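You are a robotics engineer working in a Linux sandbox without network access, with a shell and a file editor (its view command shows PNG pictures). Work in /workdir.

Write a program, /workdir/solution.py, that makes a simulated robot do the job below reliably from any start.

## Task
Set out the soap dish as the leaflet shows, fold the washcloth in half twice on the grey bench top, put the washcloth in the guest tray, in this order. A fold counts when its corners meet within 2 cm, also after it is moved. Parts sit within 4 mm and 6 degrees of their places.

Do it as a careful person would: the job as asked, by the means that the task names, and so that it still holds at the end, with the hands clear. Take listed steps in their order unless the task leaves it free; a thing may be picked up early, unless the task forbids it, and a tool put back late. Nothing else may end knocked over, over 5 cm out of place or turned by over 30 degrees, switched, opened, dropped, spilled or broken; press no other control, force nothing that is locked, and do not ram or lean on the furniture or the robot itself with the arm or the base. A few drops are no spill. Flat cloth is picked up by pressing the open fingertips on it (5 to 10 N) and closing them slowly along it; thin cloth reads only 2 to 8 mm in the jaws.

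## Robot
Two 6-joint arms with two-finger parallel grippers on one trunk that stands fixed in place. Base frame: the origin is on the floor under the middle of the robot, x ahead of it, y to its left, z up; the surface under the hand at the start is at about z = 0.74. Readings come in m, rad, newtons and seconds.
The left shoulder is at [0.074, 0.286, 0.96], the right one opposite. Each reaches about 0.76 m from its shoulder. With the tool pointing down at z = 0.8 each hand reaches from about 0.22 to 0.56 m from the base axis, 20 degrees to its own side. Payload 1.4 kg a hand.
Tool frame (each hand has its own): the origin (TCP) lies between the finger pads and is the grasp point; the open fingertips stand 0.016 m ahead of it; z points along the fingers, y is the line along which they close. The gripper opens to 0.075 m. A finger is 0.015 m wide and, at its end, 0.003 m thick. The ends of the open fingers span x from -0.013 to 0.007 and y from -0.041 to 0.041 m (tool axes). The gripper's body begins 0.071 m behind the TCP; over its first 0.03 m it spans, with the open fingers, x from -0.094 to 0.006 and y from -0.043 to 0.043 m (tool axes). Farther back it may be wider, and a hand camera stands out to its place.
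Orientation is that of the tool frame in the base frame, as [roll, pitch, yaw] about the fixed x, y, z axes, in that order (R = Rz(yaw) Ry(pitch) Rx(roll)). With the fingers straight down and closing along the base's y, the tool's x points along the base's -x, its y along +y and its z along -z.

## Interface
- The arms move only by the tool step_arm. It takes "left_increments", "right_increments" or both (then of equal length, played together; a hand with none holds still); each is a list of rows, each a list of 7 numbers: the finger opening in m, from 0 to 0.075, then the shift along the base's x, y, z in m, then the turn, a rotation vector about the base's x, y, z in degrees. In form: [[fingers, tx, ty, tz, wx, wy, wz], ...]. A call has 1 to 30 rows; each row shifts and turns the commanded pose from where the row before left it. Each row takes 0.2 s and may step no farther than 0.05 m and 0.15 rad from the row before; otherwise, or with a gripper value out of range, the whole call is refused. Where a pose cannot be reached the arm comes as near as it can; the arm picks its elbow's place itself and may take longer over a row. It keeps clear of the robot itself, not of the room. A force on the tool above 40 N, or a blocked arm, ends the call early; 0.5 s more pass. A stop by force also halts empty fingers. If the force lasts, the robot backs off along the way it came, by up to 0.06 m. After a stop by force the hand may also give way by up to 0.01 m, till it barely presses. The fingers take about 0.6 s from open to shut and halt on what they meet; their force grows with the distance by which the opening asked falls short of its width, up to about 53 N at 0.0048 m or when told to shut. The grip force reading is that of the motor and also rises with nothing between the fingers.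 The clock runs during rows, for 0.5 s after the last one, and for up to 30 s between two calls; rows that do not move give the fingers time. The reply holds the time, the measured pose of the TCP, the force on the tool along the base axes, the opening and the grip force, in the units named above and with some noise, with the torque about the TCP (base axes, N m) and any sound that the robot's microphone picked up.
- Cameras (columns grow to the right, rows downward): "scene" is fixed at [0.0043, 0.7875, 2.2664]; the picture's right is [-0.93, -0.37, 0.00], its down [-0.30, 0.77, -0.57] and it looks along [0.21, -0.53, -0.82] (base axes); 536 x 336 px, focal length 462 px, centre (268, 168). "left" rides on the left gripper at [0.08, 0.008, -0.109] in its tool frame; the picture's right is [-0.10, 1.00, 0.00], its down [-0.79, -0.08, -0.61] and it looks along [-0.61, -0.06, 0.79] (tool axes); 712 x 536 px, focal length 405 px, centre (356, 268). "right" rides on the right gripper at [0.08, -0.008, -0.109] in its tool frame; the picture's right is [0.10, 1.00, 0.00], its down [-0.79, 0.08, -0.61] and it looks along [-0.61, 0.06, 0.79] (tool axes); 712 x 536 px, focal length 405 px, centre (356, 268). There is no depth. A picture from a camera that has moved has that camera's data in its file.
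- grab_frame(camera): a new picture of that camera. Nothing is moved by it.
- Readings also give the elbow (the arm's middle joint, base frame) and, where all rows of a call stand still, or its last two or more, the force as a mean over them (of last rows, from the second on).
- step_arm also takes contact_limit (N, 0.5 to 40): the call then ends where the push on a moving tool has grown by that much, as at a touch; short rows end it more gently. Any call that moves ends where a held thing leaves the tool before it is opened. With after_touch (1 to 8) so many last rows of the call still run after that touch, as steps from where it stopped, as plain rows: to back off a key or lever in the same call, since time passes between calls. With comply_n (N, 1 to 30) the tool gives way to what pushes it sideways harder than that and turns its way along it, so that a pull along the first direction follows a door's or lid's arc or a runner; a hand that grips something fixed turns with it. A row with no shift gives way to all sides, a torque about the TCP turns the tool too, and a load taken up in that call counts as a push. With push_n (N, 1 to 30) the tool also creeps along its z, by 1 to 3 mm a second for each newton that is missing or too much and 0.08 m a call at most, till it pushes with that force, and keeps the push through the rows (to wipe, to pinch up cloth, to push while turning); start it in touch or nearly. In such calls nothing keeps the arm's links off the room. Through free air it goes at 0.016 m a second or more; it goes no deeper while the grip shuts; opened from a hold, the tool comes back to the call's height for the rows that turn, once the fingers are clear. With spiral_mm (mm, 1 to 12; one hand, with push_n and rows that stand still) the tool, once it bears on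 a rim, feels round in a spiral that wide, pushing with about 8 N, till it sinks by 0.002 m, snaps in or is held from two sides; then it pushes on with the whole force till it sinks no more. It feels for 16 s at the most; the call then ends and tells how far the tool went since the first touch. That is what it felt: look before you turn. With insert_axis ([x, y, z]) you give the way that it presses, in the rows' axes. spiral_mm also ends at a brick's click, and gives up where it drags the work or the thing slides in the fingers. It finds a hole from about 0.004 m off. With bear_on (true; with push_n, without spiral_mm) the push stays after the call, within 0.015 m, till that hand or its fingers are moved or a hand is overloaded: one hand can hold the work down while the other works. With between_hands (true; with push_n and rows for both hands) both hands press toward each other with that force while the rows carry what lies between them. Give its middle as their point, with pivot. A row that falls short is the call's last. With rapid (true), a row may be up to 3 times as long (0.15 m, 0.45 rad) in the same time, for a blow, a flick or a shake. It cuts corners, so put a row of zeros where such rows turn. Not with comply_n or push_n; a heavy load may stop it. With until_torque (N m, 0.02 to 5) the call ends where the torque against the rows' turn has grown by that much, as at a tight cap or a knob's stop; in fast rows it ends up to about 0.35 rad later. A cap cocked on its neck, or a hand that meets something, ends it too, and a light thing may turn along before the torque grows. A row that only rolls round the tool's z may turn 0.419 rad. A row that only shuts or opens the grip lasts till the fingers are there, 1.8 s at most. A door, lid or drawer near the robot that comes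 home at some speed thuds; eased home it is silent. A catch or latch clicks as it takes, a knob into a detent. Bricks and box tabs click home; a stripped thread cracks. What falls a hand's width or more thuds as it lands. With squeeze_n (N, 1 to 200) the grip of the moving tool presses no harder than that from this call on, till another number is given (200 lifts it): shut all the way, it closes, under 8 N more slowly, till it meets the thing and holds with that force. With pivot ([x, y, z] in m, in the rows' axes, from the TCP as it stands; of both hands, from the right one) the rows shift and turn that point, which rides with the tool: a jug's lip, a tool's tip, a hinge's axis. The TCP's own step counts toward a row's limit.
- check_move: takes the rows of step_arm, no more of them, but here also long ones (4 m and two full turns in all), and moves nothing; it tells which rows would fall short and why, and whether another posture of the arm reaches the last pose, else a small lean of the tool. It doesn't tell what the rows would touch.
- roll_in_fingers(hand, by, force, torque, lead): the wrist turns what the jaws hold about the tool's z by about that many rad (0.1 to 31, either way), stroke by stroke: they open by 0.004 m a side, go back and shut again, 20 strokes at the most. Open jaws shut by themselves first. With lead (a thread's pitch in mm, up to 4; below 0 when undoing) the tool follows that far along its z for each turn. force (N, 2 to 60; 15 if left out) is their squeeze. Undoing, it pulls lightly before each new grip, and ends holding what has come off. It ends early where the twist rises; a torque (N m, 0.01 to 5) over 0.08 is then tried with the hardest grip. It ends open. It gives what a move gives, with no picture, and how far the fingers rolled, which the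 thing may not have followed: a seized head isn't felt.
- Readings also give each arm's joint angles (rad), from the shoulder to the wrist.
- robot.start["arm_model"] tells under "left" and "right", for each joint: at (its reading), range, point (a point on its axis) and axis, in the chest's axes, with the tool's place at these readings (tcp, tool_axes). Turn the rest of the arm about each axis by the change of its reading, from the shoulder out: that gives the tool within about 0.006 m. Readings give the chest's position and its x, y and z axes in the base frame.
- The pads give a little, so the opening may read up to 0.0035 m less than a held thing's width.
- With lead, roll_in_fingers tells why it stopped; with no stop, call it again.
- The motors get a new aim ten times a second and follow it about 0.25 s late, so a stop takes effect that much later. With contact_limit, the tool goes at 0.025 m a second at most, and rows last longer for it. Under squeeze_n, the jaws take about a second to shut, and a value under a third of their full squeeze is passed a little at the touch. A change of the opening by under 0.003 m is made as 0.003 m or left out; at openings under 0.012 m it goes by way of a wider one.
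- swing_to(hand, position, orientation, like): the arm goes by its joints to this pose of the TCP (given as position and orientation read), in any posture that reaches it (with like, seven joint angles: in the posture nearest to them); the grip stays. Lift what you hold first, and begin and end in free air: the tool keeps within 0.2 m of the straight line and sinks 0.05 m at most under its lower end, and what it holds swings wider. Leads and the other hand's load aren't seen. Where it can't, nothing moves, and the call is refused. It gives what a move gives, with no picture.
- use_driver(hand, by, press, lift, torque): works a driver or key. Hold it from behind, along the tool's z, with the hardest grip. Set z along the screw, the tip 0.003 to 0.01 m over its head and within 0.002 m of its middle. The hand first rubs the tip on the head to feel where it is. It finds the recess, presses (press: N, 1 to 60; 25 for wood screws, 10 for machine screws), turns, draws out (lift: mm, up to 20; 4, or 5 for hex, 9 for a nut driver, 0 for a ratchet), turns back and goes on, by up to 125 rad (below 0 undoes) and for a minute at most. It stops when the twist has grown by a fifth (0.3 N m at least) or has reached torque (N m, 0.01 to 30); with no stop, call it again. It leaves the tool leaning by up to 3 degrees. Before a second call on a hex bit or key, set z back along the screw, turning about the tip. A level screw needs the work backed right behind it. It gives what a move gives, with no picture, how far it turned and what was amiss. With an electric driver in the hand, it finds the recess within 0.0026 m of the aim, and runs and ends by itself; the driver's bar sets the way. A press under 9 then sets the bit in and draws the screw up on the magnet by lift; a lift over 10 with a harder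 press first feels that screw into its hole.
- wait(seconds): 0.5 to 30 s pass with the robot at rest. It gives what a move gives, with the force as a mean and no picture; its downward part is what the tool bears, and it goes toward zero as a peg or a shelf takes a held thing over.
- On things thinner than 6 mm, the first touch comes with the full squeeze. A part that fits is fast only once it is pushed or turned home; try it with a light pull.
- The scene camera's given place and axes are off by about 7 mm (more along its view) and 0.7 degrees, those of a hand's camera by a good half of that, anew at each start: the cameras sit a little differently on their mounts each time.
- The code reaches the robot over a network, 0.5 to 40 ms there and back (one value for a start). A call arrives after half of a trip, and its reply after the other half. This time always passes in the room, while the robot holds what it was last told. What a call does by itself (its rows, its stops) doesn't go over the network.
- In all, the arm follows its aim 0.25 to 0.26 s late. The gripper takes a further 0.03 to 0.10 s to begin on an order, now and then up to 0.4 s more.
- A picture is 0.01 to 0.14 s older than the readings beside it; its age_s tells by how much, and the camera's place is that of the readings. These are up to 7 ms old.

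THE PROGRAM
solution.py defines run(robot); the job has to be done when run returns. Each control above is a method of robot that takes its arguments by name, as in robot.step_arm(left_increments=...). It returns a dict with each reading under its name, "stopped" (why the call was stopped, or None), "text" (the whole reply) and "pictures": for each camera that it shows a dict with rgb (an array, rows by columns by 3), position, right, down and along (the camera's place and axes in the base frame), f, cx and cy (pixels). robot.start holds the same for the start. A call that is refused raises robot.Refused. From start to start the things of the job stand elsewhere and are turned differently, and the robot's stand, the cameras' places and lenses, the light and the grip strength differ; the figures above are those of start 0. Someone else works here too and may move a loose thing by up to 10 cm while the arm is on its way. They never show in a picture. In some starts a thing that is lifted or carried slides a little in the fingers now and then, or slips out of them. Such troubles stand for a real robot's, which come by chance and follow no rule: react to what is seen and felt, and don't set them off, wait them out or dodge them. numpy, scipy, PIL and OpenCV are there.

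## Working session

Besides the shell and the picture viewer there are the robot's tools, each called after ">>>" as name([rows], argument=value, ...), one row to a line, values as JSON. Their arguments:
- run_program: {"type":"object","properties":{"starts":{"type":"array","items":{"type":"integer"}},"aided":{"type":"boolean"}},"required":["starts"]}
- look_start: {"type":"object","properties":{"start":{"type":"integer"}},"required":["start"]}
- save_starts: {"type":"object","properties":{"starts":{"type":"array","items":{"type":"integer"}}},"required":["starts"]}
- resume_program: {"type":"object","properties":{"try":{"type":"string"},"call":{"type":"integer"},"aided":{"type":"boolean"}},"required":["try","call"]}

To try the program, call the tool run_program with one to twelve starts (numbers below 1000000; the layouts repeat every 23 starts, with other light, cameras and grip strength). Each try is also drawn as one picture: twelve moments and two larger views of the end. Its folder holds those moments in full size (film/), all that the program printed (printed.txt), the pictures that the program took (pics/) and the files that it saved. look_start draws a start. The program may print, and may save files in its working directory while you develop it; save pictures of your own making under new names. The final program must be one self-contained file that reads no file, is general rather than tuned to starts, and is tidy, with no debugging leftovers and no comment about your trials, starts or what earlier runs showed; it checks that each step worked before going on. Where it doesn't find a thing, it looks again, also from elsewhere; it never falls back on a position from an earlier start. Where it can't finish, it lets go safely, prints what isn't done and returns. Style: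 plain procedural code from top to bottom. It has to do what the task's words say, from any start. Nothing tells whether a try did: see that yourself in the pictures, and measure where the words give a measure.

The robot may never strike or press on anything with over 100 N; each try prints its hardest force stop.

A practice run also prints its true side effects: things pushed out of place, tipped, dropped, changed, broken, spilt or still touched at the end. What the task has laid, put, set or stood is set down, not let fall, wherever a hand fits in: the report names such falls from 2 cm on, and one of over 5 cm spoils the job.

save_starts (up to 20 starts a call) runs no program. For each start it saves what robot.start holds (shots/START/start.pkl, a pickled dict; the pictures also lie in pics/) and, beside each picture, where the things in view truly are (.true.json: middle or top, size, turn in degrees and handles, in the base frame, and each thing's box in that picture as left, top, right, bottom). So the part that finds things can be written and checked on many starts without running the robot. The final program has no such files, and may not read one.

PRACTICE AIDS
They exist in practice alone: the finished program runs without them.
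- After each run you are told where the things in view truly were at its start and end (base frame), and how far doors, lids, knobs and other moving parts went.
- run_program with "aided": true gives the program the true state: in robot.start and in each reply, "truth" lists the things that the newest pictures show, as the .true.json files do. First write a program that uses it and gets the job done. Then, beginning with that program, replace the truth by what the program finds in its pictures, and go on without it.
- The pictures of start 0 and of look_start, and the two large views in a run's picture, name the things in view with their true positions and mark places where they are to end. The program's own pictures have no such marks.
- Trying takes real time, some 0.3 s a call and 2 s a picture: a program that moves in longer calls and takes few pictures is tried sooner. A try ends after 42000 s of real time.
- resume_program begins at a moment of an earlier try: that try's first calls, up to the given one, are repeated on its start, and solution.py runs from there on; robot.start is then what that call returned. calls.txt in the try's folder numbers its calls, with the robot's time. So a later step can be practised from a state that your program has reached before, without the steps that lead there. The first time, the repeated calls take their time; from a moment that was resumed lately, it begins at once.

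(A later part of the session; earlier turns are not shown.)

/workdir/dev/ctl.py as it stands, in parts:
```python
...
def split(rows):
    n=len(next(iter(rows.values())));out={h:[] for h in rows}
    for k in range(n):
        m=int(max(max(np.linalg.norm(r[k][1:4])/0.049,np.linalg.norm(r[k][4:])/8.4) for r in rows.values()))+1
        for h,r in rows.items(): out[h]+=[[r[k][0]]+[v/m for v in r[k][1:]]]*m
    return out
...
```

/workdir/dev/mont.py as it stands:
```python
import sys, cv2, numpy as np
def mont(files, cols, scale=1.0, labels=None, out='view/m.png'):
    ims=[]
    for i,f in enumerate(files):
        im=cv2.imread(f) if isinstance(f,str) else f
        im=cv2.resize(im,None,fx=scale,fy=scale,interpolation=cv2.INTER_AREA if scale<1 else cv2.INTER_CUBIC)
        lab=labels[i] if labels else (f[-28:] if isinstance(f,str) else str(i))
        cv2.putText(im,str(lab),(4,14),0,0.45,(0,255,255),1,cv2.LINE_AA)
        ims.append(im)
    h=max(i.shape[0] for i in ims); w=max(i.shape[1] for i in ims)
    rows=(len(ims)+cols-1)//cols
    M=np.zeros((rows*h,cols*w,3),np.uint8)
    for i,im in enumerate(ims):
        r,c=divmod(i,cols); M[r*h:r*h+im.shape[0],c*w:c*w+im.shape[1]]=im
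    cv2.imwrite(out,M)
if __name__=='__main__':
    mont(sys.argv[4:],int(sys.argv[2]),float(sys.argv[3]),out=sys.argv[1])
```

```bash
cd /workdir; for s in 127 131 133 134 128 130 136 137 138; do echo == $s; grep -E "overhang|far corner|end grip |CLOTH (gripped|mid|down|look 2|look 1|corner)|end down|\] mid" runs/044_start$s/dbg.txt | tail -11 | sed -e 's/d03.*open//' | cut -c1-200; done
```

```text
== 127
[534] CLOTH corner [[468, 372, 10], [466, 94, 13], [457, 95, 5], [463, 373, 0]]  0.5100 top 0.0240 w [0.0, 0.0] t 917.1000
[534] far corner -1 [0.4702 0.0989] [0.9145 0.0384] 
[538] CLOTH corner [[468, 372, 10], [466, 94, 13], [457, 95, 5], [463, 373, 0]]  0.5100 top 0.0240 w [0.0, 0.0] t 921.4000
[538] far corner 1 [0.474  0.3812] [2.0822 1.0823] 
[538] end grip 55.0000 10.0000
[546] CLOTH gripped [[468, 372, 16], [467, 97, 13], [458, 98, 5], [461, 373, 7]]  0.5000 top 0.0240 w [0.0043, 0.0] t 935.2000
[553] CLOTH mid [[466, 135, 67], [467, 96, 13], [458, 98, 5], [461, 143, 72]]  0.2800 top 0.0720 w [0.0041, 0.0] t 945.9000
[553] mid [ 1.4163 -0.3254 -0.5823] [0.476  0.3823 0.74  ] [0.4711 0.0988 0.74  ] [0.4265 0.3653 0.74  ] [0.4239 0.1185 0.74  ]  
[556] CLOTH down [[459, 101, 22], [464, 96, 10], [456, 98, 3], [453, 108, 29]]  0.2600 top 0.0350 w [0.0041, 0.0] t 948.4000
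[556] end down [-3.4192  4.5679  0.9473]  
[577] CLOTH look 2 [[462, 96, 15], [464, 92, 9], [455, 94, 3], [456, 103, 24]]  0.2700 top 0.0350 w [0.0, 0.0] t 994.7000
== 131
[656] far corner -1 [0.4747 0.0869] [ 1.9139 -0.9464] 
[660] CLOTH corner [[476, 373, 7], [484, 96, 11], [473, 94, 5], [467, 371, -3]]  0.5300 top 0.0190 w [0.0, 0.0] t 1180.9000
[660] far corner 1 [0.4759 0.37  ] [-0.9906  1.0094] 
[660] end grip 55.0000 10.0000
[670] CLOTH gripped [[474, 374, 9], [485, 99, 11], [474, 97, 5], [464, 371, 2]]  0.5200 top 0.0190 w [0.0059, 0.0] t 1201.5000
[677] CLOTH mid [[481, 135, 65], [485, 99, 11], [474, 97, 5], [474, 144, 71]]  0.2900 top 0.0710 w [0.0053, 0.0] t 1212.5000
[677] mid [-0.9066 -0.3085  0.0006] [0.4749 0.371  0.74  ] [0.4766 0.0879 0.74  ] [0.4271 0.3546 0.74  ] [0.4305 0.1056 0.74  ]  
[680] CLOTH down [[481, 102, 26], [483, 98, 12], [473, 96, 5], [472, 110, 34]]  0.2700 top 0.0360 w [0.0053, 0.0] t 1215.0000
[680] end down [-1.1395  3.3935  3.3579]  
[701] CLOTH look 2 [[479, 92, 16], [480, 88, 10], [470, 87, 3], [471, 101, 24]]  0.2600 top 0.0350 w [0.0, 0.0] t 1262.8000
[755] CLOTH look 2 [[479, 92, 16], [480, 88, 10], [470, 87, 3], [471, 101, 24]]  0.2600 top 0.0350 w [0.0, 0.0] t 1364.7000
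== 133
[502] CLOTH corner [[474, 323, 4], [468, 46, 11], [476, 51, 9], [467, 325, -6]]  0.5000 top 0.0240 w [0.0, 0.0] t 867.3000
[502] far corner -1 [0.4665 0.049 ] [4.2584 2.1216] 
[506] CLOTH corner [[474, 323, 4], [468, 46, 11], [476, 51, 9], [467, 325, -6]]  0.5000 top 0.0240 w [0.0, 0.0] t 871.0000
[506] far corner 1 [0.4745 0.3279] [1.2591 6.0321] 
[506] end grip 55.0000 10.0000
[514] CLOTH gripped [[473, 324, 9], [469, 47, 11], [476, 52, 9], [465, 324, 5]]  0.5000 top 0.0230 w [0.005, 0.0] t 889.1000
[521] CLOTH mid [[472, 90, 71], [469, 47, 11], [476, 52, 9], [463, 94, 78]]  0.2800 top 0.0780 w [0.005, 0.0] t 900.0000
[521] mid [0.0572 0.2155 0.3124] [0.4758 0.3339 0.74  ] [0.4707 0.0468 0.74  ] [0.4293 0.3197 0.74  ] [0.4269 0.065  0.74  ]  
[524] CLOTH down [[468, 53, 34], [469, 47, 11], [477, 52, 8], [458, 59, 40]]  0.2500 top 0.0400 w [0.005, 0.0] t 902.6000
[524] end down [-1.0518  3.8747  4.2661]  
[537] CLOTH look 2 [[472, 45, 18], [469, 46, 10], [477, 51, 6], [468, 53, 25]]  0.2600 top 0.0320 w [0.0, 0.0] t 928.8000
== 134
[775] end grip 55.0000 10.0000
[782] CLOTH gripped [[468, 374, 10], [467, 98, 11], [473, 101, 8], [456, 375, 3]]  0.5000 top 0.0250 w [0.0053, 0.0] t 1215.5000
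[788] CLOTH mid [[469, 133, 66], [467, 98, 11], [473, 101, 8], [460, 142, 73]]  0.2800 top 0.0730 w [0.0052, 0.0] t 1225.2000
[788] mid [0.0409 0.3256 1.3094] [0.4728 0.3844 0.74  ] [0.473  0.0994 0.74  ] [0.4203 0.3662 0.74  ] [0.4227 0.1197 0.74  ]  
[791] CLOTH down [[467, 101, 23], [467, 97, 11], [474, 101, 6], [457, 108, 30]]  0.2500 top 0.0390 w [0.0052, 0.0] t 1227.6000
[791] end down [-2.3522  4.1413  2.3341]  
[804] CLOTH look 2 [[468, 98, 16], [467, 93, 10], [473, 97, 5], [460, 105, 23]]  0.2600 top 0.0420 w [0.0, 0.0] t 1253.0000
[854] CLOTH look 2 [[471, 99, 16], [470, 94, 10], [476, 98, 5], [462, 107, 23]]  0.2600 top 0.0410 w [0.0, 0.0] t 1354.9000
[901] CLOTH look 2 [[475, 102, 16], [474, 97, 10], [480, 101, 5], [466, 109, 23]]  0.2600 top 0.0420 w [0.0, 0.0] t 1444.4000
[941] CLOTH look 2 [[478, 103, 16], [478, 98, 10], [483, 103, 5], [469, 111, 23]]  0.2600 top 0.0430 w [0.0, 0.0] t 1526.6000
[979] CLOTH look 2 [[480, 104, 16], [479, 99, 10], [485, 103, 5], [470, 111, 23]]  0.2600 top 0.0420 w [0.0, 0.0] t 1604.5000
== 128
[467] far corner -1 [ 0.4695 -0.0059] [2.1865 3.1864] 
[471] CLOTH corner [[477, 271, 7], [473, -6, 10], [470, -11, 6], [476, 266, -2]]  0.5200 top 0.0180 w [0.0, 0.0] t 770.8000
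[471] far corner 1 [0.4794 0.2803] [-1.1136 -0.8652] 
[471] end grip 55.0000 10.0000
[478] CLOTH gripped [[476, 274, 9], [476, 2, 10], [473, -3, 6], [474, 271, 0]]  0.5200 top 0.0180 w [0.0058, 0.0] t 788.3000
[485] CLOTH mid [[473, 40, 83], [476, 1, 10], [473, -4, 6], [473, 48, 83]]  0.2800 top 0.0830 w [0.0054, 0.0] t 799.4000
[485] mid [0.3016 0.3653 0.68  ] [0.4783 0.2794 0.74  ] [ 0.4716 -0.0091  0.74  ] [0.4292 0.2618 0.74  ] [0.4252 0.0121 0.74  ]  
[488] CLOTH down [[471, 5, 48], [475, 1, 10], [472, -4, 7], [470, 14, 48]]  0.2700 top 0.0480 w [0.0054, 0.0] t 802.5000
[488] end down [2.4561 3.6204 4.2336]  
[501] CLOTH look 2 [[478, -11, 15], [472, -4, 9], [469, -9, 4], [478, 3, 25]]  0.2700 top 0.0280 w [0.0, 0.0] t 834.1000
[548] CLOTH look 2 [[481, -10, 15], [475, -3, 9], [472, -8, 4], [477, 4, 25]]  0.2700 top 0.0270 w [0.0, 0.0] t 921.1000
== 130
[517] CLOTH corner [[457, 272, 8], [463, -7, 10], [461, -12, 3], [467, 265, 0]]  0.5100 top 0.0220 w [0.0, 0.0] t 891.5000
[517] far corner -1 [ 0.4702 -0.0051] [3.0444 2.996 ] 
[521] CLOTH corner [[457, 272, 8], [463, -7, 10], [461, -12, 3], [467, 265, 0]]  0.5100 top 0.0220 w [0.0, 0.0] t 895.4000
[521] far corner 1 [0.4726 0.2795] [ 1.0444 -0.8971] 
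[521] end grip 55.0000 10.0000
[527] CLOTH gripped [[458, 271, 17], [464, -3, 10], [462, -9, 3], [467, 267, 6]]  0.5000 top 0.0230 w [0.0042, 0.0] t 908.0000
[534] CLOTH mid [[460, 38, 85], [464, -3, 10], [462, -9, 3], [467, 49, 88]]  0.2700 top 0.0880 w [0.0045, 0.0] t 918.9000
[534] mid [0.0959 1.2533 0.0339] [0.4736 0.2786 0.74  ] [ 0.4732 -0.0081  0.74  ] [0.4251 0.2591 0.74  ] [0.4269 0.0139 0.74  ]  
[537] CLOTH down [[456, 10, 54], [464, -3, 11], [462, -9, 3], [463, 21, 57]]  0.2600 top 0.0570 w [0.0045, 0.0] t 922.2000
[537] end down [-0.069   9.4157  7.5041]  
[550] CLOTH look 2 [[469, -11, 16], [463, -7, 9], [461, -12, 3], [477, 5, 25]]  0.2600 top 0.0280 w [0.0, 0.0] t 953.1000
== 136
[521] CLOTH corner [[466, 370, 8], [467, 93, 10], [455, 89, 4], [467, 366, 1]]  0.5200 top 0.0160 w [0.0, 0.0] t 879.8000
[521] far corner -1 [0.4715 0.0946] [1.0297 2.0134] 
[525] CLOTH corner [[466, 370, 8], [467, 93, 10], [455, 89, 4], [467, 366, 1]]  0.5200 top 0.0160 w [0.0, 0.0] t 884.1000
[525] far corner 1 [0.4723 0.378 ] [-1.9676  3.0325] 
[525] end grip 55.0000 10.0000
[531] CLOTH gripped [[468, 371, 17], [468, 99, 10], [457, 94, 5], [467, 369, 9]]  0.5200 top 0.0200 w [0.0044, 0.0] t 896.7000
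[537] CLOTH mid [[470, 132, 70], [468, 99, 10], [457, 94, 5], [472, 140, 69]]  0.2700 top 0.0720 w [0.0044, 0.0] t 906.7000
[537] mid [-0.6405  0.6945 -0.5974] [0.4704 0.381  0.74  ] [0.4725 0.0926 0.74  ] [0.4221 0.3612 0.74  ] [0.4264 0.1146 0.74  ]  
[540] CLOTH down [[469, 95, 29], [466, 102, 9], [455, 98, 4], [471, 104, 30]]  0.2500 top 0.0330 w [0.0044, 0.0] t 909.1000
[540] end down [-1.6507  3.4445  2.9354]  
[553] CLOTH look 2 [[472, 87, 12], [464, 97, 7], [454, 92, 3], [473, 101, 20]]  0.2700 top 0.0330 w [0.0, 0.0] t 935.5000
== 137
[425] CLOTH corner [[480, 425, 0], [480, 149, 10], [478, 148, 4], [482, 421, -5]]  0.5000 top 0.0130 w [0.0, 0.0] t 708.0000
[425] far corner -1 [0.4709 0.1525] [1.9112 0.1565] 
[429] CLOTH corner [[480, 425, 0], [480, 149, 10], [478, 148, 4], [482, 421, -5]]  0.5000 top 0.0130 w [0.0, 0.0] t 712.8000
[429] far corner 1 [0.4748 0.4288] [-1.8973  8.1603] 
[429] end grip 55.0000 20.0000
[435] CLOTH gripped [[478, 425, 15], [480, 149, 10], [478, 149, 4], [480, 423, 5]]  0.5000 top 0.0150 w [0.0055, 0.0] t 738.3000
[439] CLOTH mid [[479, 185, 70], [480, 149, 10], [478, 149, 4], [484, 194, 69]]  0.2800 top 0.0720 w [0.0052, 0.0] t 746.5000
[439] mid [ 0.491  -1.5775  0.9799] [0.473  0.4369 0.74  ] [0.4728 0.1524 0.74  ] [0.4244 0.4224 0.74  ] [0.4267 0.1702 0.74  ]  
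[442] CLOTH down [[483, 149, 23], [480, 149, 9], [478, 149, 3], [488, 158, 26]]  0.2600 top 0.0340 w [0.0052, 0.0] t 748.9000
[442] end down [2.6675 0.7883 3.7264]  
[455] CLOTH look 2 [[484, 148, 15], [479, 148, 9], [478, 147, 3], [490, 161, 21]]  0.2700 top 0.0320 w [0.0, 0.0] t 774.8000
== 138
[502] CLOTH corner [[458, 323, 5], [457, 45, 11], [451, 44, 5], [457, 319, -2]]  0.5200 top 0.0250 w [0.0, 0.0] t 802.8000
[502] far corner -1 [0.472  0.0441] [0.0616 0.0885] 
[506] CLOTH corner [[458, 323, 5], [457, 45, 11], [451, 44, 5], [457, 319, -2]]  0.5200 top 0.0250 w [0.0, 0.0] t 806.5000
[506] far corner 1 [0.4715 0.3255] [2.0883 1.147 ] 
[506] end grip 55.0000 10.0000
[514] CLOTH gripped [[458, 321, 19], [458, 50, 11], [452, 48, 5], [457, 319, 12]]  0.5000 top 0.0270 w [0.0043, 0.0] t 820.5000
[520] CLOTH mid [[461, 85, 77], [458, 49, 11], [452, 48, 5], [460, 92, 76]]  0.2600 top 0.0770 w [0.0043, 0.0] t 830.1000
[520] mid [ 1.2064  0.1807 -0.6487] [0.4736 0.3267 0.74  ] [0.472 0.044 0.74 ] [0.4282 0.3113 0.74  ] [0.4288 0.0621 0.74  ]  
[523] CLOTH down [[454, 55, 43], [456, 47, 11], [451, 45, 5], [454, 62, 41]]  0.2600 top 0.0430 w [0.0043, 0.0] t 832.7000
[523] end down [-2.3935  8.1297  4.4521]  
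[536] CLOTH look 2 [[459, 40, 16], [454, 44, 9], [448, 43, 3], [457, 53, 22]]  0.2700 top 0.0290 w [0.0, 0.0] t 858.6000
```

```bash
cd /workdir/dev; cat pick.py; for s in 127 128 130 133 136 137 138; do ls ../runs/044_start$s/pics | tail -9 | tr '\n' ' '; echo; done; python3 - <<'EOF'
import cv2,glob,os
from mont import mont
ims=[];lab=[]
for s in (127,133,128,130,136,137,138):
    fs=sorted(glob.glob(f'/workdir/runs/044_start{s}/pics/*_right.png'),key=lambda f:int(os.path.basename(f).split('_')[0]))
    for f in fs[-4:-1]: ims.append(cv2.imread(f)); lab.append(f'{s} {os.path.basename(f)}')
mont(ims,6,0.42,lab,'/workdir/view/m.png')
EOF
```

```text
from lib import *
# usage: pick.py cols scale run:n run:n ...   (n = call number, nearest at or before)
ims=[];lab=[]
for a in sys.argv[3:]:
    run,n=a.split(':'); d=f'/workdir/runs/{run}'
    vs=pickle.load(open(d+'/views.pkl','rb'))[1]
    files=[f for f in sorted(glob.glob(d+'/pics/*.png'),key=lambda f:int(os.path.basename(f).split('_')[0])) if not os.path.basename(f).startswith('000')]
    for m in n.split(','):
        i=max(i for i,v in enumerate(vs) if v['n']<=int(m))
        ims.append(np.clip(cv2.imread(files[i])*1.2,0,255).astype(np.uint8));lab.append(f"{run} {vs[i]['n']} {vs[i]['camera']}")
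mont(ims,int(sys.argv[1]),float(sys.argv[2]),lab,'/workdir/view/m.png')
696_scene.png 698_scene.json 698_scene.png 699_scene.json 699_scene.png 703_right.json 703_right.png 704_scene.json 704_scene.png 
652_scene.png 654_scene.json 654_scene.png 655_scene.json 655_scene.png 658_right.json 658_right.png 659_scene.json 659_scene.png 
667_scene.png 669_scene.json 669_scene.png 670_scene.json 670_scene.png 674_right.json 674_right.png 675_scene.json 675_scene.png 
651_scene.png 653_scene.json 653_scene.png 654_scene.json 654_scene.png 658_right.json 658_right.png 659_scene.json 659_scene.png 
673_scene.png 675_scene.json 675_scene.png 676_scene.json 676_scene.png 680_right.json 680_right.png 681_scene.json 681_scene.png 
573_scene.png 575_scene.json 575_scene.png 576_scene.json 576_scene.png 579_right.json 579_right.png 580_scene.json 580_scene.png 
652_scene.png 654_scene.json 654_scene.png 655_scene.json 655_scene.png 659_right.json 659_right.png 660_scene.json 660_scene.png 
```

View /workdir/view/m.png

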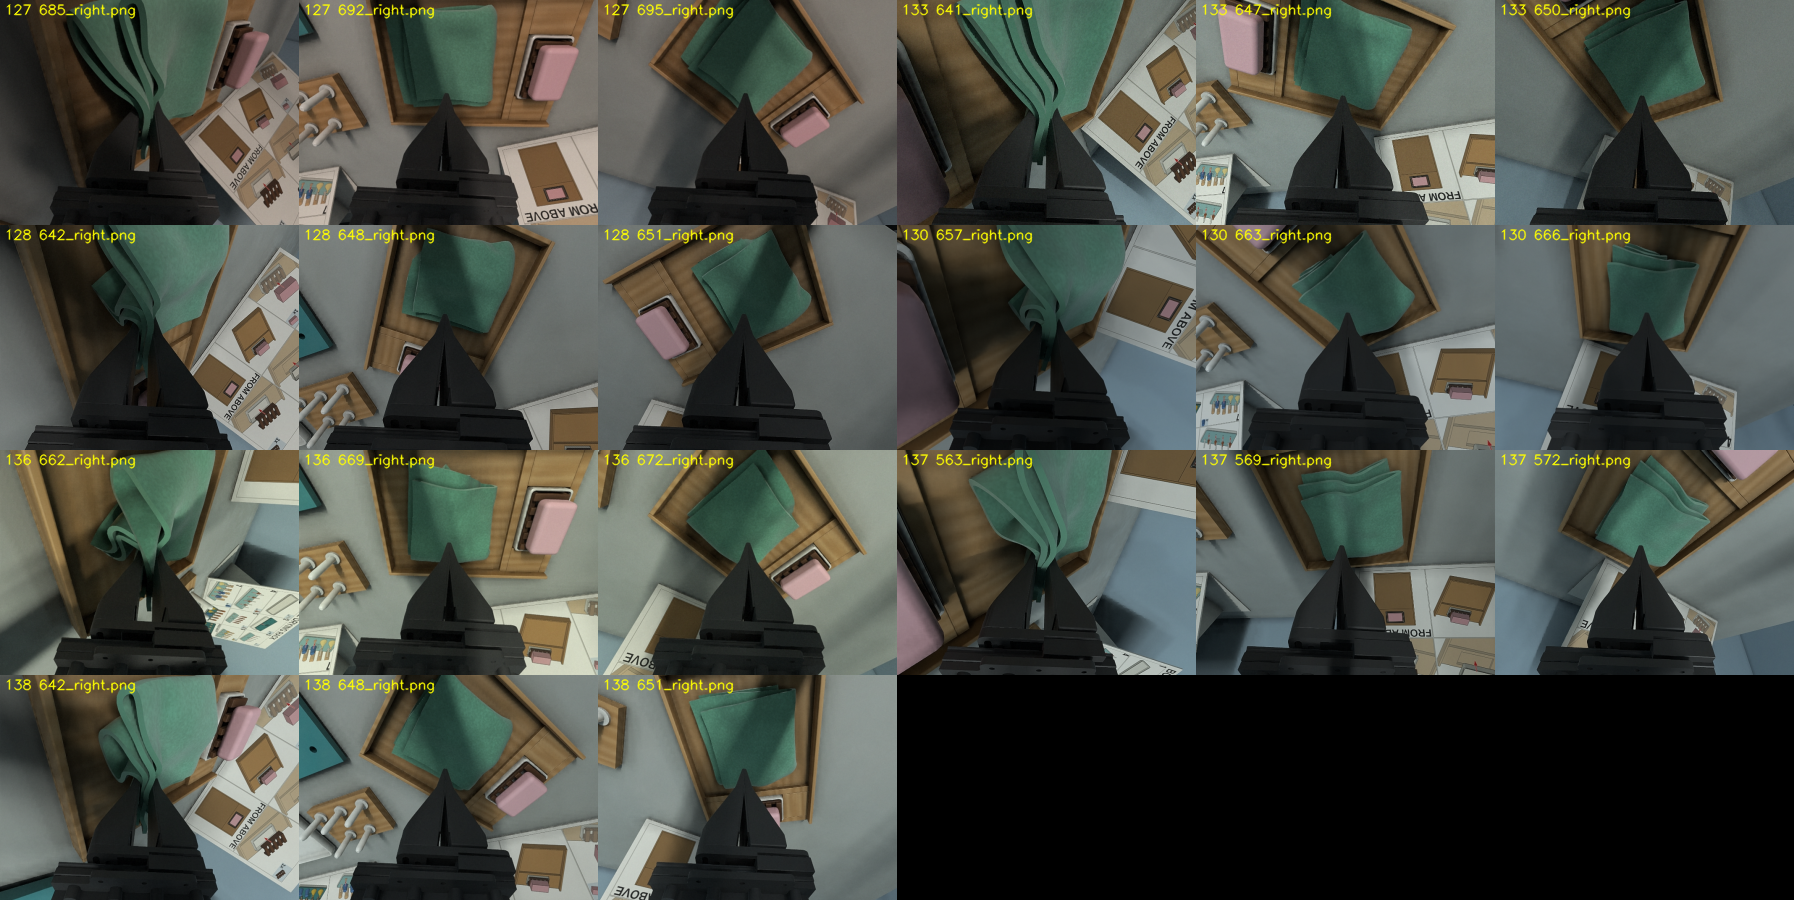

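```bash
cd /workdir/dev; python3 - <<'EOF'
import cv2,glob,os,numpy as np
from mont import mont
ims=[];lab=[]
for s in (133,137,138):
    fs=sorted(glob.glob(f'/workdir/runs/044_start{s}/pics/*_right.png'),key=lambda f:int(os.path.basename(f).split('_')[0]))
    for f in fs[-8:-3]+[fs[-2]]:
        im=cv2.imread(f)[:430,100:620]; ims.append(np.clip(im*1.4,0,255).astype(np.uint8)); lab.append(f'{s} {os.path.basename(f)}')
mont(ims,6,0.62,lab,'/workdir/view/m.png')
EOF
```

```text
(no output)
```

View /workdir/view/m.png

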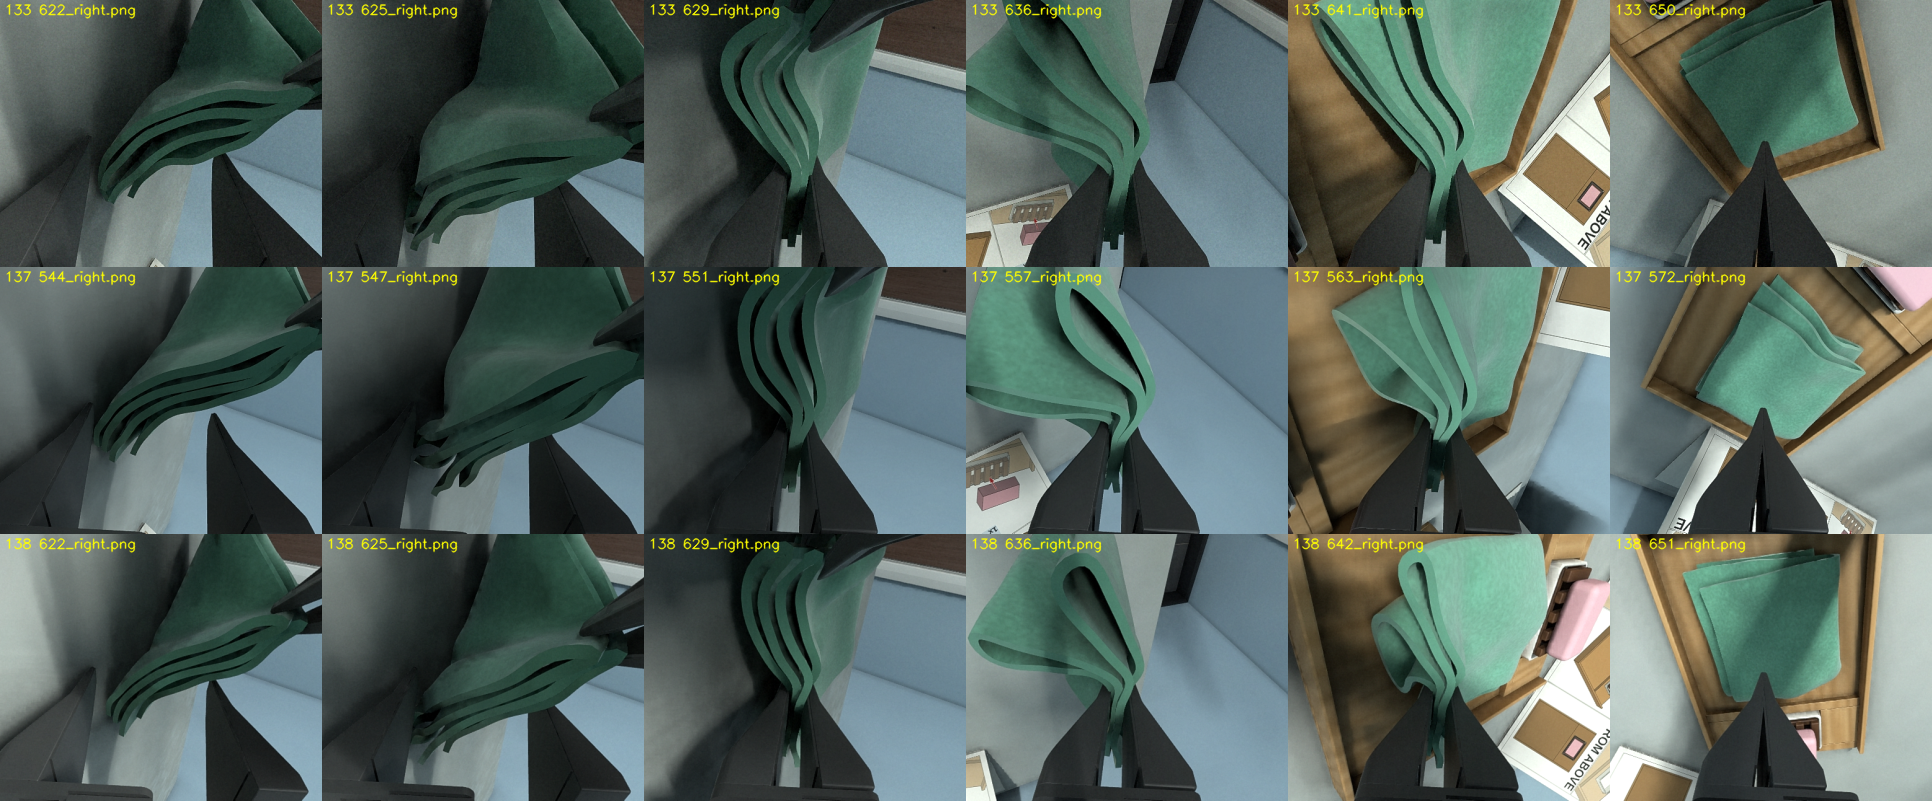

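```bash
cd /workdir; cat runs/044_start137/pics/563_right.json | cut -c1-600; echo; ls runs/044_start137; tail -3 runs/044_start137/calls.txt | cut -c1-300; echo; sed -n '/CHECKPOINT rest/,/CHECKPOINT parts/p' runs/044_start134/dbg.txt | cut -c1-170 | head -70
```

```text
{"position": [0.4334, -0.1252, 0.8656], "right": [0.6786, 0.1724, 0.7141], "down": [-0.3199, -0.8057, 0.4985], "along": [0.6612, -0.5666, -0.4915], "f": 405.1, "cx": 356.0, "cy": 268.0, "age_s": 0.032}

calls.txt
dbg.txt
film
film.png
force.txt
pics
printed.txt
solution.py
state_dish.pkl
state_flat.pkl
state_half.pkl
state_parts.pkl
state_quarter.pkl
state_rest.pkl
state_soap.pkl
state_stowed.pkl
state_survey.pkl
views.pkl
535 919.1 s step_arm
536 919.2 s grab_frame
537 919.3 s grab_frame

[364] CHECKPOINT rest call 364 cpu 40.5145
[364] WALL 39 sim 532.1000
[364] plan soap [(inf, 'right', -20, None), (15.7, 'left', 35, '(0.2800 0.2000 0.7400 | 0.0)'), (inf, 'right', -20, '(0.2800 0.2000 0.7400 | 0.0)')]
[368] fits soap left [(0.69, 52), (0.65, 52)]
[368] take soap (0.6003 -0.0451 0.7388 | 141.4) hand (0.6023 -0.0411 0.8006 | 136.6)
[377] fits soap left [(0.83, 52), (0.29, 52)]
[377] take soap (0.5983 -0.0441 0.7375 | 142.0) hand (0.5816 -0.0285 0.7489 | 138.0)
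[384] grip at [-15.5601  14.847   -3.6955] 0.0224
[385] width 0.0421
[388] fits soap left [(0.03, 40), (0.2, 25), (0.0, 35), (0.03, 35), (0.09, 33)]
[389] STOP None ["left hand out of reach, approached as far as the arm can: row 28 (row 28: the arm would meet the robot's body; short by 0.006 m and 0.017 rad)", "left j
[390] STOP None ["left hand out of reach, approached as far as the arm can: row 1 (row 1: the arm would meet the robot's body; short by 0.029 m and 0.052 rad)", "left joi
[391] STOP None ["left hand out of reach, approached as far as the arm can: row 1 (row 1: the arm would meet the robot's body; short by 0.03 m and 0.052 rad)", "left join
[393] fits soap left [(0.24, 29), (0.28, 25), (0.0, 35), (0.0, 24), (0.14, 35)]
[394] STOP None ["left hand out of reach, approached as far as the arm can: row 1 (row 1: the arm would meet the robot's body; short by 0.019 m and 0.035 rad)", "left joi
[394] set on bench 0.0645
[395] STOP None ["left hand out of reach, approached as far as the arm can: row 15 (row 15: the arm would meet the robot's body; short by 0.012 m and 0.017 rad)", "left j
[396] STOP None ["left hand out of reach, approached as far as the arm can: row 1 (row 1: the arm would meet the robot's body; short by 0.02 m and 0.035 rad)", "left join
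[397] STOP None ["left hand out of reach, approached as far as the arm can: row 1 (row 1: the arm would meet the robot's body; short by 0.021 m and 0.035 rad)", "left joi
[399] fits soap left [(0.17, 29), (0.16, 25), (0.0, 35), (0.0, 24), (0.14, 35)]
[400] STOP None ["left hand out of reach, approached as far as the arm can: row 1 (row 1: the arm would meet the robot's body; short by 0.016 m and 0.035 rad)", "left joi
[400] set on bench 0.0687
[403] fits soap left [(0.14, 29), (0.19, 27), (0.12, 33), (0.0, 24), (0.12, 40)]
[404] set on bench 0.0060
[405] STOP None ["left hand out of reach, approached as far as the arm can: row 1 (row 1: the arm can't take that pose from this posture; short by 0.0 m and 0.07 rad)", "
[407] plan soap [(inf, 'right', -20, None), (12.3, 'left', 30, '(0.5600 -0.0400 0.7400 | 150.0)'), (inf, 'right', -20, '(0.5600 -0.0400 0.7400 | 0.0)')]
[410] fits soap left [(0.12, 52), (0.25, 52)]
[415] fits soap left [(0.13, 52), (0.76, 49), (0.0, 27)]
[418] fits soap left [(0.67, 52), (0.73, 52), (0.11, 38)]
[418] plan soap [(inf, 'right', -20, None), (12.4, 'left', 30, '(0.5600 -0.0400 0.7400 | 150.0)'), (inf, 'right', -20, '(0.5600 -0.0400 0.7400 | 0.0)')]
[422] fits soap left [(0.73, 52), (0.75, 52)]
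[422] take soap (0.4154 0.2520 0.7392 | 180.0) hand (0.4022 0.2526 0.7961 | -179.8)
[425] fits soap left [(0.65, 52), (0.65, 52)]
[425] take soap (0.4154 0.2539 0.7400 | -179.9) hand (0.4156 0.2530 0.7744 | -179.8)
[429] grip at [ 1.1179 -0.2225  0.5098] 0.0015
[430] width 0.0417
[433] fits soap left [(0.74, 27), (0.46, 28), (0.48, 27), (0.12, 25), (0.35, 31)]
[433] held soap [-0.7    -0.718   1.6476] [-0.7268  0.9925  0.3833]
[436] fits soap left [(0.76, 29), (0.34, 29), (0.3, 30), (0.08, 26), (0.46, 28)]
[436] held soap [ 1.7209 -0.5642 -1.0823] [ 0.0609  1.5858 -0.3512]
[437] set on bench -0.0017
[438] STOP stopped in row 1 (left hand): the force on the tool passed its limit at 40 N (the readings are from after the stop); the commanded pose is now the measured one
[440] plan soap [(3.4, 'right', -15, None)]
[445] fits soap right [(0.62, 52), (0.58, 52)]
[445] take soap (0.5514 -0.0389 0.7371 | 149.4) hand (0.5621 -0.0447 0.7934 | -30.9)
[448] fits soap right [(0.58, 52), (0.46, 52)]
[448] take soap (0.5480 -0.0355 0.7365 | 149.9) hand (0.5507 -0.0394 0.7699 | -30.5)
[453] grip at [-0.9412 -0.8458 -1.3319] 0.0019
[454] width 0.0417
[458] fits soap right [(0.47, 34), (0.5, 40), (0.19, 26), (0.42, 33), (0.22, 32)]
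[458] held soap [-3.9092 -4.2578 -0.5966] [ 0.406   1.4978 -0.2231]
[461] fits soap right [(0.53, 40), (0.45, 42), (0.51, 37), (0.72, 29), (0.39, 38)]
[461] held soap [2.3895 0.2462 5.4378] [  0.1378 -11.9393   0.5145]
[461] fits tray right [(0.79, 140), (0.59, 157), (0.58, 117), (0.67, 128), (0.75, 138)]
[461] tray in view (array([ 2.4235, -0.6177,  0.9136]), array([ 0.3133, -0.4732, -0.1217]))
[461] fits dish right [(1.0, 18)]
[461] dish in view None
[461] lies soap [ 8.6392 -0.5866 34.622 ] [  0.7346 -12.4087   1.0523] TRUE [-5.4 -3.3 13. ] yaw 1.0 tilt 1
[470] fits soap right [(0.59, 29)]
[470] fits soap right [(0.59, 29), (0.48, 33), (0.33, 30), (0.48, 33), (0.42, 36)]
[470] held soap [ 3.3637 -0.2601 -3.3175] [-0.1084 -2.3235  0.1404]
[470] fits dish right [None]
[470] dish in view None
[470] lies soap [ 0.9617 -0.8012 16.8117] [-0.817   0.601   0.0358] TRUE [ 5.  -2.6  0. ] yaw -1.0 tilt 1
[479] fits soap right [(0.58, 31)]
[479] fits soap right [(0.58, 31), (0.33, 30), (0.11, 27), (0.68, 28), (0.49, 39)]
[479] held soap [ 2.5077  0.7261 -0.8182] [  0.007  -10.9056  -0.6276]
[479] fits dish right [None]
[479] dish in view None
[479] lies soap [-2.0282 -2.3921 14.718 ] [-0.9446 -7.9002 -0.3408] TRUE [9.8 0.4 0. ] yaw 0.0 tilt 1
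```

```bash
cd /workdir; sed -n '/CHECKPOINT dish/,/CHECKPOINT parts/p' runs/044_start135/dbg.txt | cut -c1-170 | head -50; sed -n 1,547p src/40_parts.py | grep -n "^def "
```

```text
[183] CHECKPOINT dish call 183 cpu 24.9335
[183] WALL 17 sim 304.4000
[183] plan rest [(8.1, 'right', 25, None), (7.2, 'left', 30, '(0.2600 -0.1200 0.7400 | 105.0)'), (7.0, 'right', 30, '(0.2600 -0.1200 0.7400 | 150.0)')]
[187] fits rest right [(0.73, 84), (0.73, 84)]
[187] take rest (0.5570 -0.0283 0.7412 | 174.1) hand (0.5564 -0.0288 0.7954 | 174.5)
[192] fits rest right [(0.68, 76), (0.75, 76)]
[192] take rest (0.5566 -0.0284 0.7414 | 174.0) hand (0.5573 -0.0281 0.7762 | 174.2)
[195] grip at [-0.5389 -0.6673 -0.6525] 0.0011
[196] width 0.0464
[199] fits rest right [(0.67, 52), (0.51, 55), (0.29, 59), (0.27, 56), (0.4, 57)]
[199] held rest [-0.8419 -0.5402  1.1958] [-0.7156  0.2659  0.1932]
[200] STOP None ["right hand out of reach, approached as far as the arm can: row 25 (row 25: the arm would meet the robot's body; short by 0.009 m and 0.0 rad)", "right j
[201] STOP None ["right hand out of reach, approached as far as the arm can: row 1 (row 1: the arm would meet the robot's body; short by 0.022 m and 0.017 rad)", "right j
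[202] STOP None ["right hand out of reach, approached as far as the arm can: row 1 (row 1: the arm would meet the robot's body; short by 0.02 m and 0.017 rad)", "right jo
[204] fits rest right [(0.28, 53), (0.24, 55), (0.18, 56), (0.0, 58), (0.03, 58)]
[205] STOP None ["right hand out of reach, approached as far as the arm can: row 1 (row 1: the arm would meet the robot's body; short by 0.017 m and 0.017 rad)", "right j
[205] set on bench 0.0481
[206] STOP None ["right hand out of reach, approached as far as the arm can: row 12 (row 12: the arm would meet the robot's body; short by 0.007 m and 0.0 rad)", "right j
[207] STOP None ["right hand out of reach, approached as far as the arm can: row 1 (row 1: the arm would meet the robot's body; short by 0.018 m and 0.017 rad)", "right j
[208] STOP None ["right hand out of reach, approached as far as the arm can: row 1 (row 1: the arm would meet the robot's body; short by 0.02 m and 0.035 rad)", "right jo
[210] fits rest right [(0.02, 55), (0.03, 58), (0.05, 59), (0.02, 56), (0.04, 57)]
[211] STOP None ["right hand out of reach, approached as far as the arm can: row 1 (row 1: the arm would meet the robot's body; short by 0.017 m and 0.035 rad)", "right j
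[211] set on bench 0.0465
[212] STOP None ["right hand out of reach, approached as far as the arm can: row 14 (row 14: the arm would meet the robot's body; short by 0.005 m and 0.017 rad)", "right
[213] STOP None ["right hand out of reach, approached as far as the arm can: row 1 (row 1: the arm would meet the robot's body; short by 0.02 m and 0.017 rad)", "right jo
[214] STOP None ["right hand out of reach, approached as far as the arm can: row 1 (row 1: the arm would meet the robot's body; short by 0.018 m and 0.017 rad)", "right j
[216] fits rest right [(0.25, 53), (0.25, 53), (0.18, 56), (0.19, 59), (0.03, 61)]
[217] STOP None ["right hand out of reach, approached as far as the arm can: row 1 (row 1: the arm would meet the robot's body; short by 0.014 m and 0.017 rad)", "right j
[217] set on bench 0.0604
[218] STOP None ["right hand out of reach, approached as far as the arm can: row 6 (row 6: the arm would meet the robot's body; short by 0.004 m and 0.0 rad)", "right joi
[219] STOP None ["right hand out of reach, approached as far as the arm can: row 1 (row 1: the arm would meet the robot's body; short by 0.012 m and 0.035 rad)", "right j
[220] STOP None ["right hand out of reach, approached as far as the arm can: row 1 (row 1: the arm would meet the robot's body; short by 0.013 m and 0.035 rad)", "right j
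[222] fits rest right [(0.48, 54), (0.39, 57), (0.4, 55), (0.16, 57), (0.1, 61)]
[222] held rest [-0.0867  0.0359  0.3055] [ 0.1583 -0.7975 -0.1345]
[223] STOP None ["right hand out of reach, approached as far as the arm can: row 3 (row 3: the arm would meet the robot's body; short by 0.006 m and 0.0 rad)", "right joi
[223] set on bench 0.0612
[225] STOP None ["right hand out of reach, approached as far as the arm can: row 1 (row 1: the arm would meet the robot's body; short by 0.01 m and 0.017 rad)", "right jo
[225] plan rest [(0.3, 'right', 5, None)]
[226] STOP None ["right hand out of reach, approached as far as the arm can: row 1 (row 1: the arm would meet the robot's body; short by 0.021 m and 0.035 rad)", "right j
[227] STOP None ["right hand out of reach, approached as far as the arm can: row 1 (row 1: the arm would meet the robot's body; short by 0.021 m and 0.035 rad)", "right j
[228] STOP None ["right hand out of reach, approached as far as the arm can: row 1 (row 1: the arm would meet the robot's body; short by 0.02 m and 0.035 rad)", "right jo
[230] fits rest right [(0.0, 85)]
[231] STOP None ["right hand out of reach, approached as far as the arm can: row 1 (row 1: the arm would meet the robot's body; short by 0.025 m and 0.035 rad)", "right j
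[233] STOP None ["right hand out of reach, approached as far as the arm can: row 1 (row 1: the arm would meet the robot's body; short by 0.023 m and 0.035 rad)", "right j
[234] STOP None ["right hand out of reach, approached as far as the arm can: row 1 (row 1: the arm would meet the robot's body; short by 0.024 m and 0.035 rad)", "right j
[235] STOP None ["right hand out of reach, approached as far as the arm can: row 1 (row 1: the arm would meet the robot's body; short by 0.024 m and 0.035 rad)", "right j
[237] fits rest right [(0.01, 104), (0.16, 79), (0.07, 131)]
[238] STOP None ["right hand out of reach, approached as far as the arm can: row 1 (row 1: the arm would meet the robot's body; short by 0.024 m and 0.035 rad)", "right j
[239] STOP None ["right hand out of reach, approached as far as the arm can: row 1 (row 1: the arm would meet the robot's body; short by 0.024 m and 0.035 rad)", "right j
[240] STOP None ["right hand out of reach, approached as far as the arm can: row 1 (row 1: the arm would meet the robot's body; short by 0.025 m and 0.035 rad)", "right j
12:def grip_on(name, lean, flip=0.0, side=0.0, height=0.0):
17:def grip_costs(hand, name, poses, sides=(0,), spare=0.0):
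30:def clearance(without):
38:def seat_of(name, tray):
42:def at_seat(name):
46:def plan_carry(name):
71:def holds(hand, name):
75:def take_part(hand, name, lean):
107:def part_in_hand(view, name, held, thorough=True):
122:def let_go(hand):
127:def hand_for(hand, goal, held):
137:def carry(hand, name, held, goal, height):
153:def set_on_bench(hand, name, held, spot):
172:def draw_pose(hand, name, outwards, behind):
190:def plan_draw(name):
212:def draw_nearer(name):
247:def around(name, tray, part=None):
253:def without(things, name):
257:def tray_in_view(view, things, anew):
268:def tray_by_dish(view, things, anew):
276:def look_at_seat(hand, name, job, anew=False):
297:def hand_over_seat(hand, job, lie):
303:def hover(hand, name, job, lie):
308:def line_up(hand, name, job, lie, within):
325:def sink(hand, name, job, heights):
333:def lower_dish(hand, job):
368:def lower_rest(hand, job):
386:def lower_soap(hand, job):
392:def set_in_tray(hand, name, held):
411:def note_tray(pose):
418:def find_tray_with(hand):
429:def fits_at_seat(view, name):
449:def is_seated(name, slack):
476:def fit_aslant(view, name, place):
486:def find_aslant(name, place):
504:def find_again(name, aslant=False):
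517:def bring_to_tray(name):
537:def set_out(name):
```

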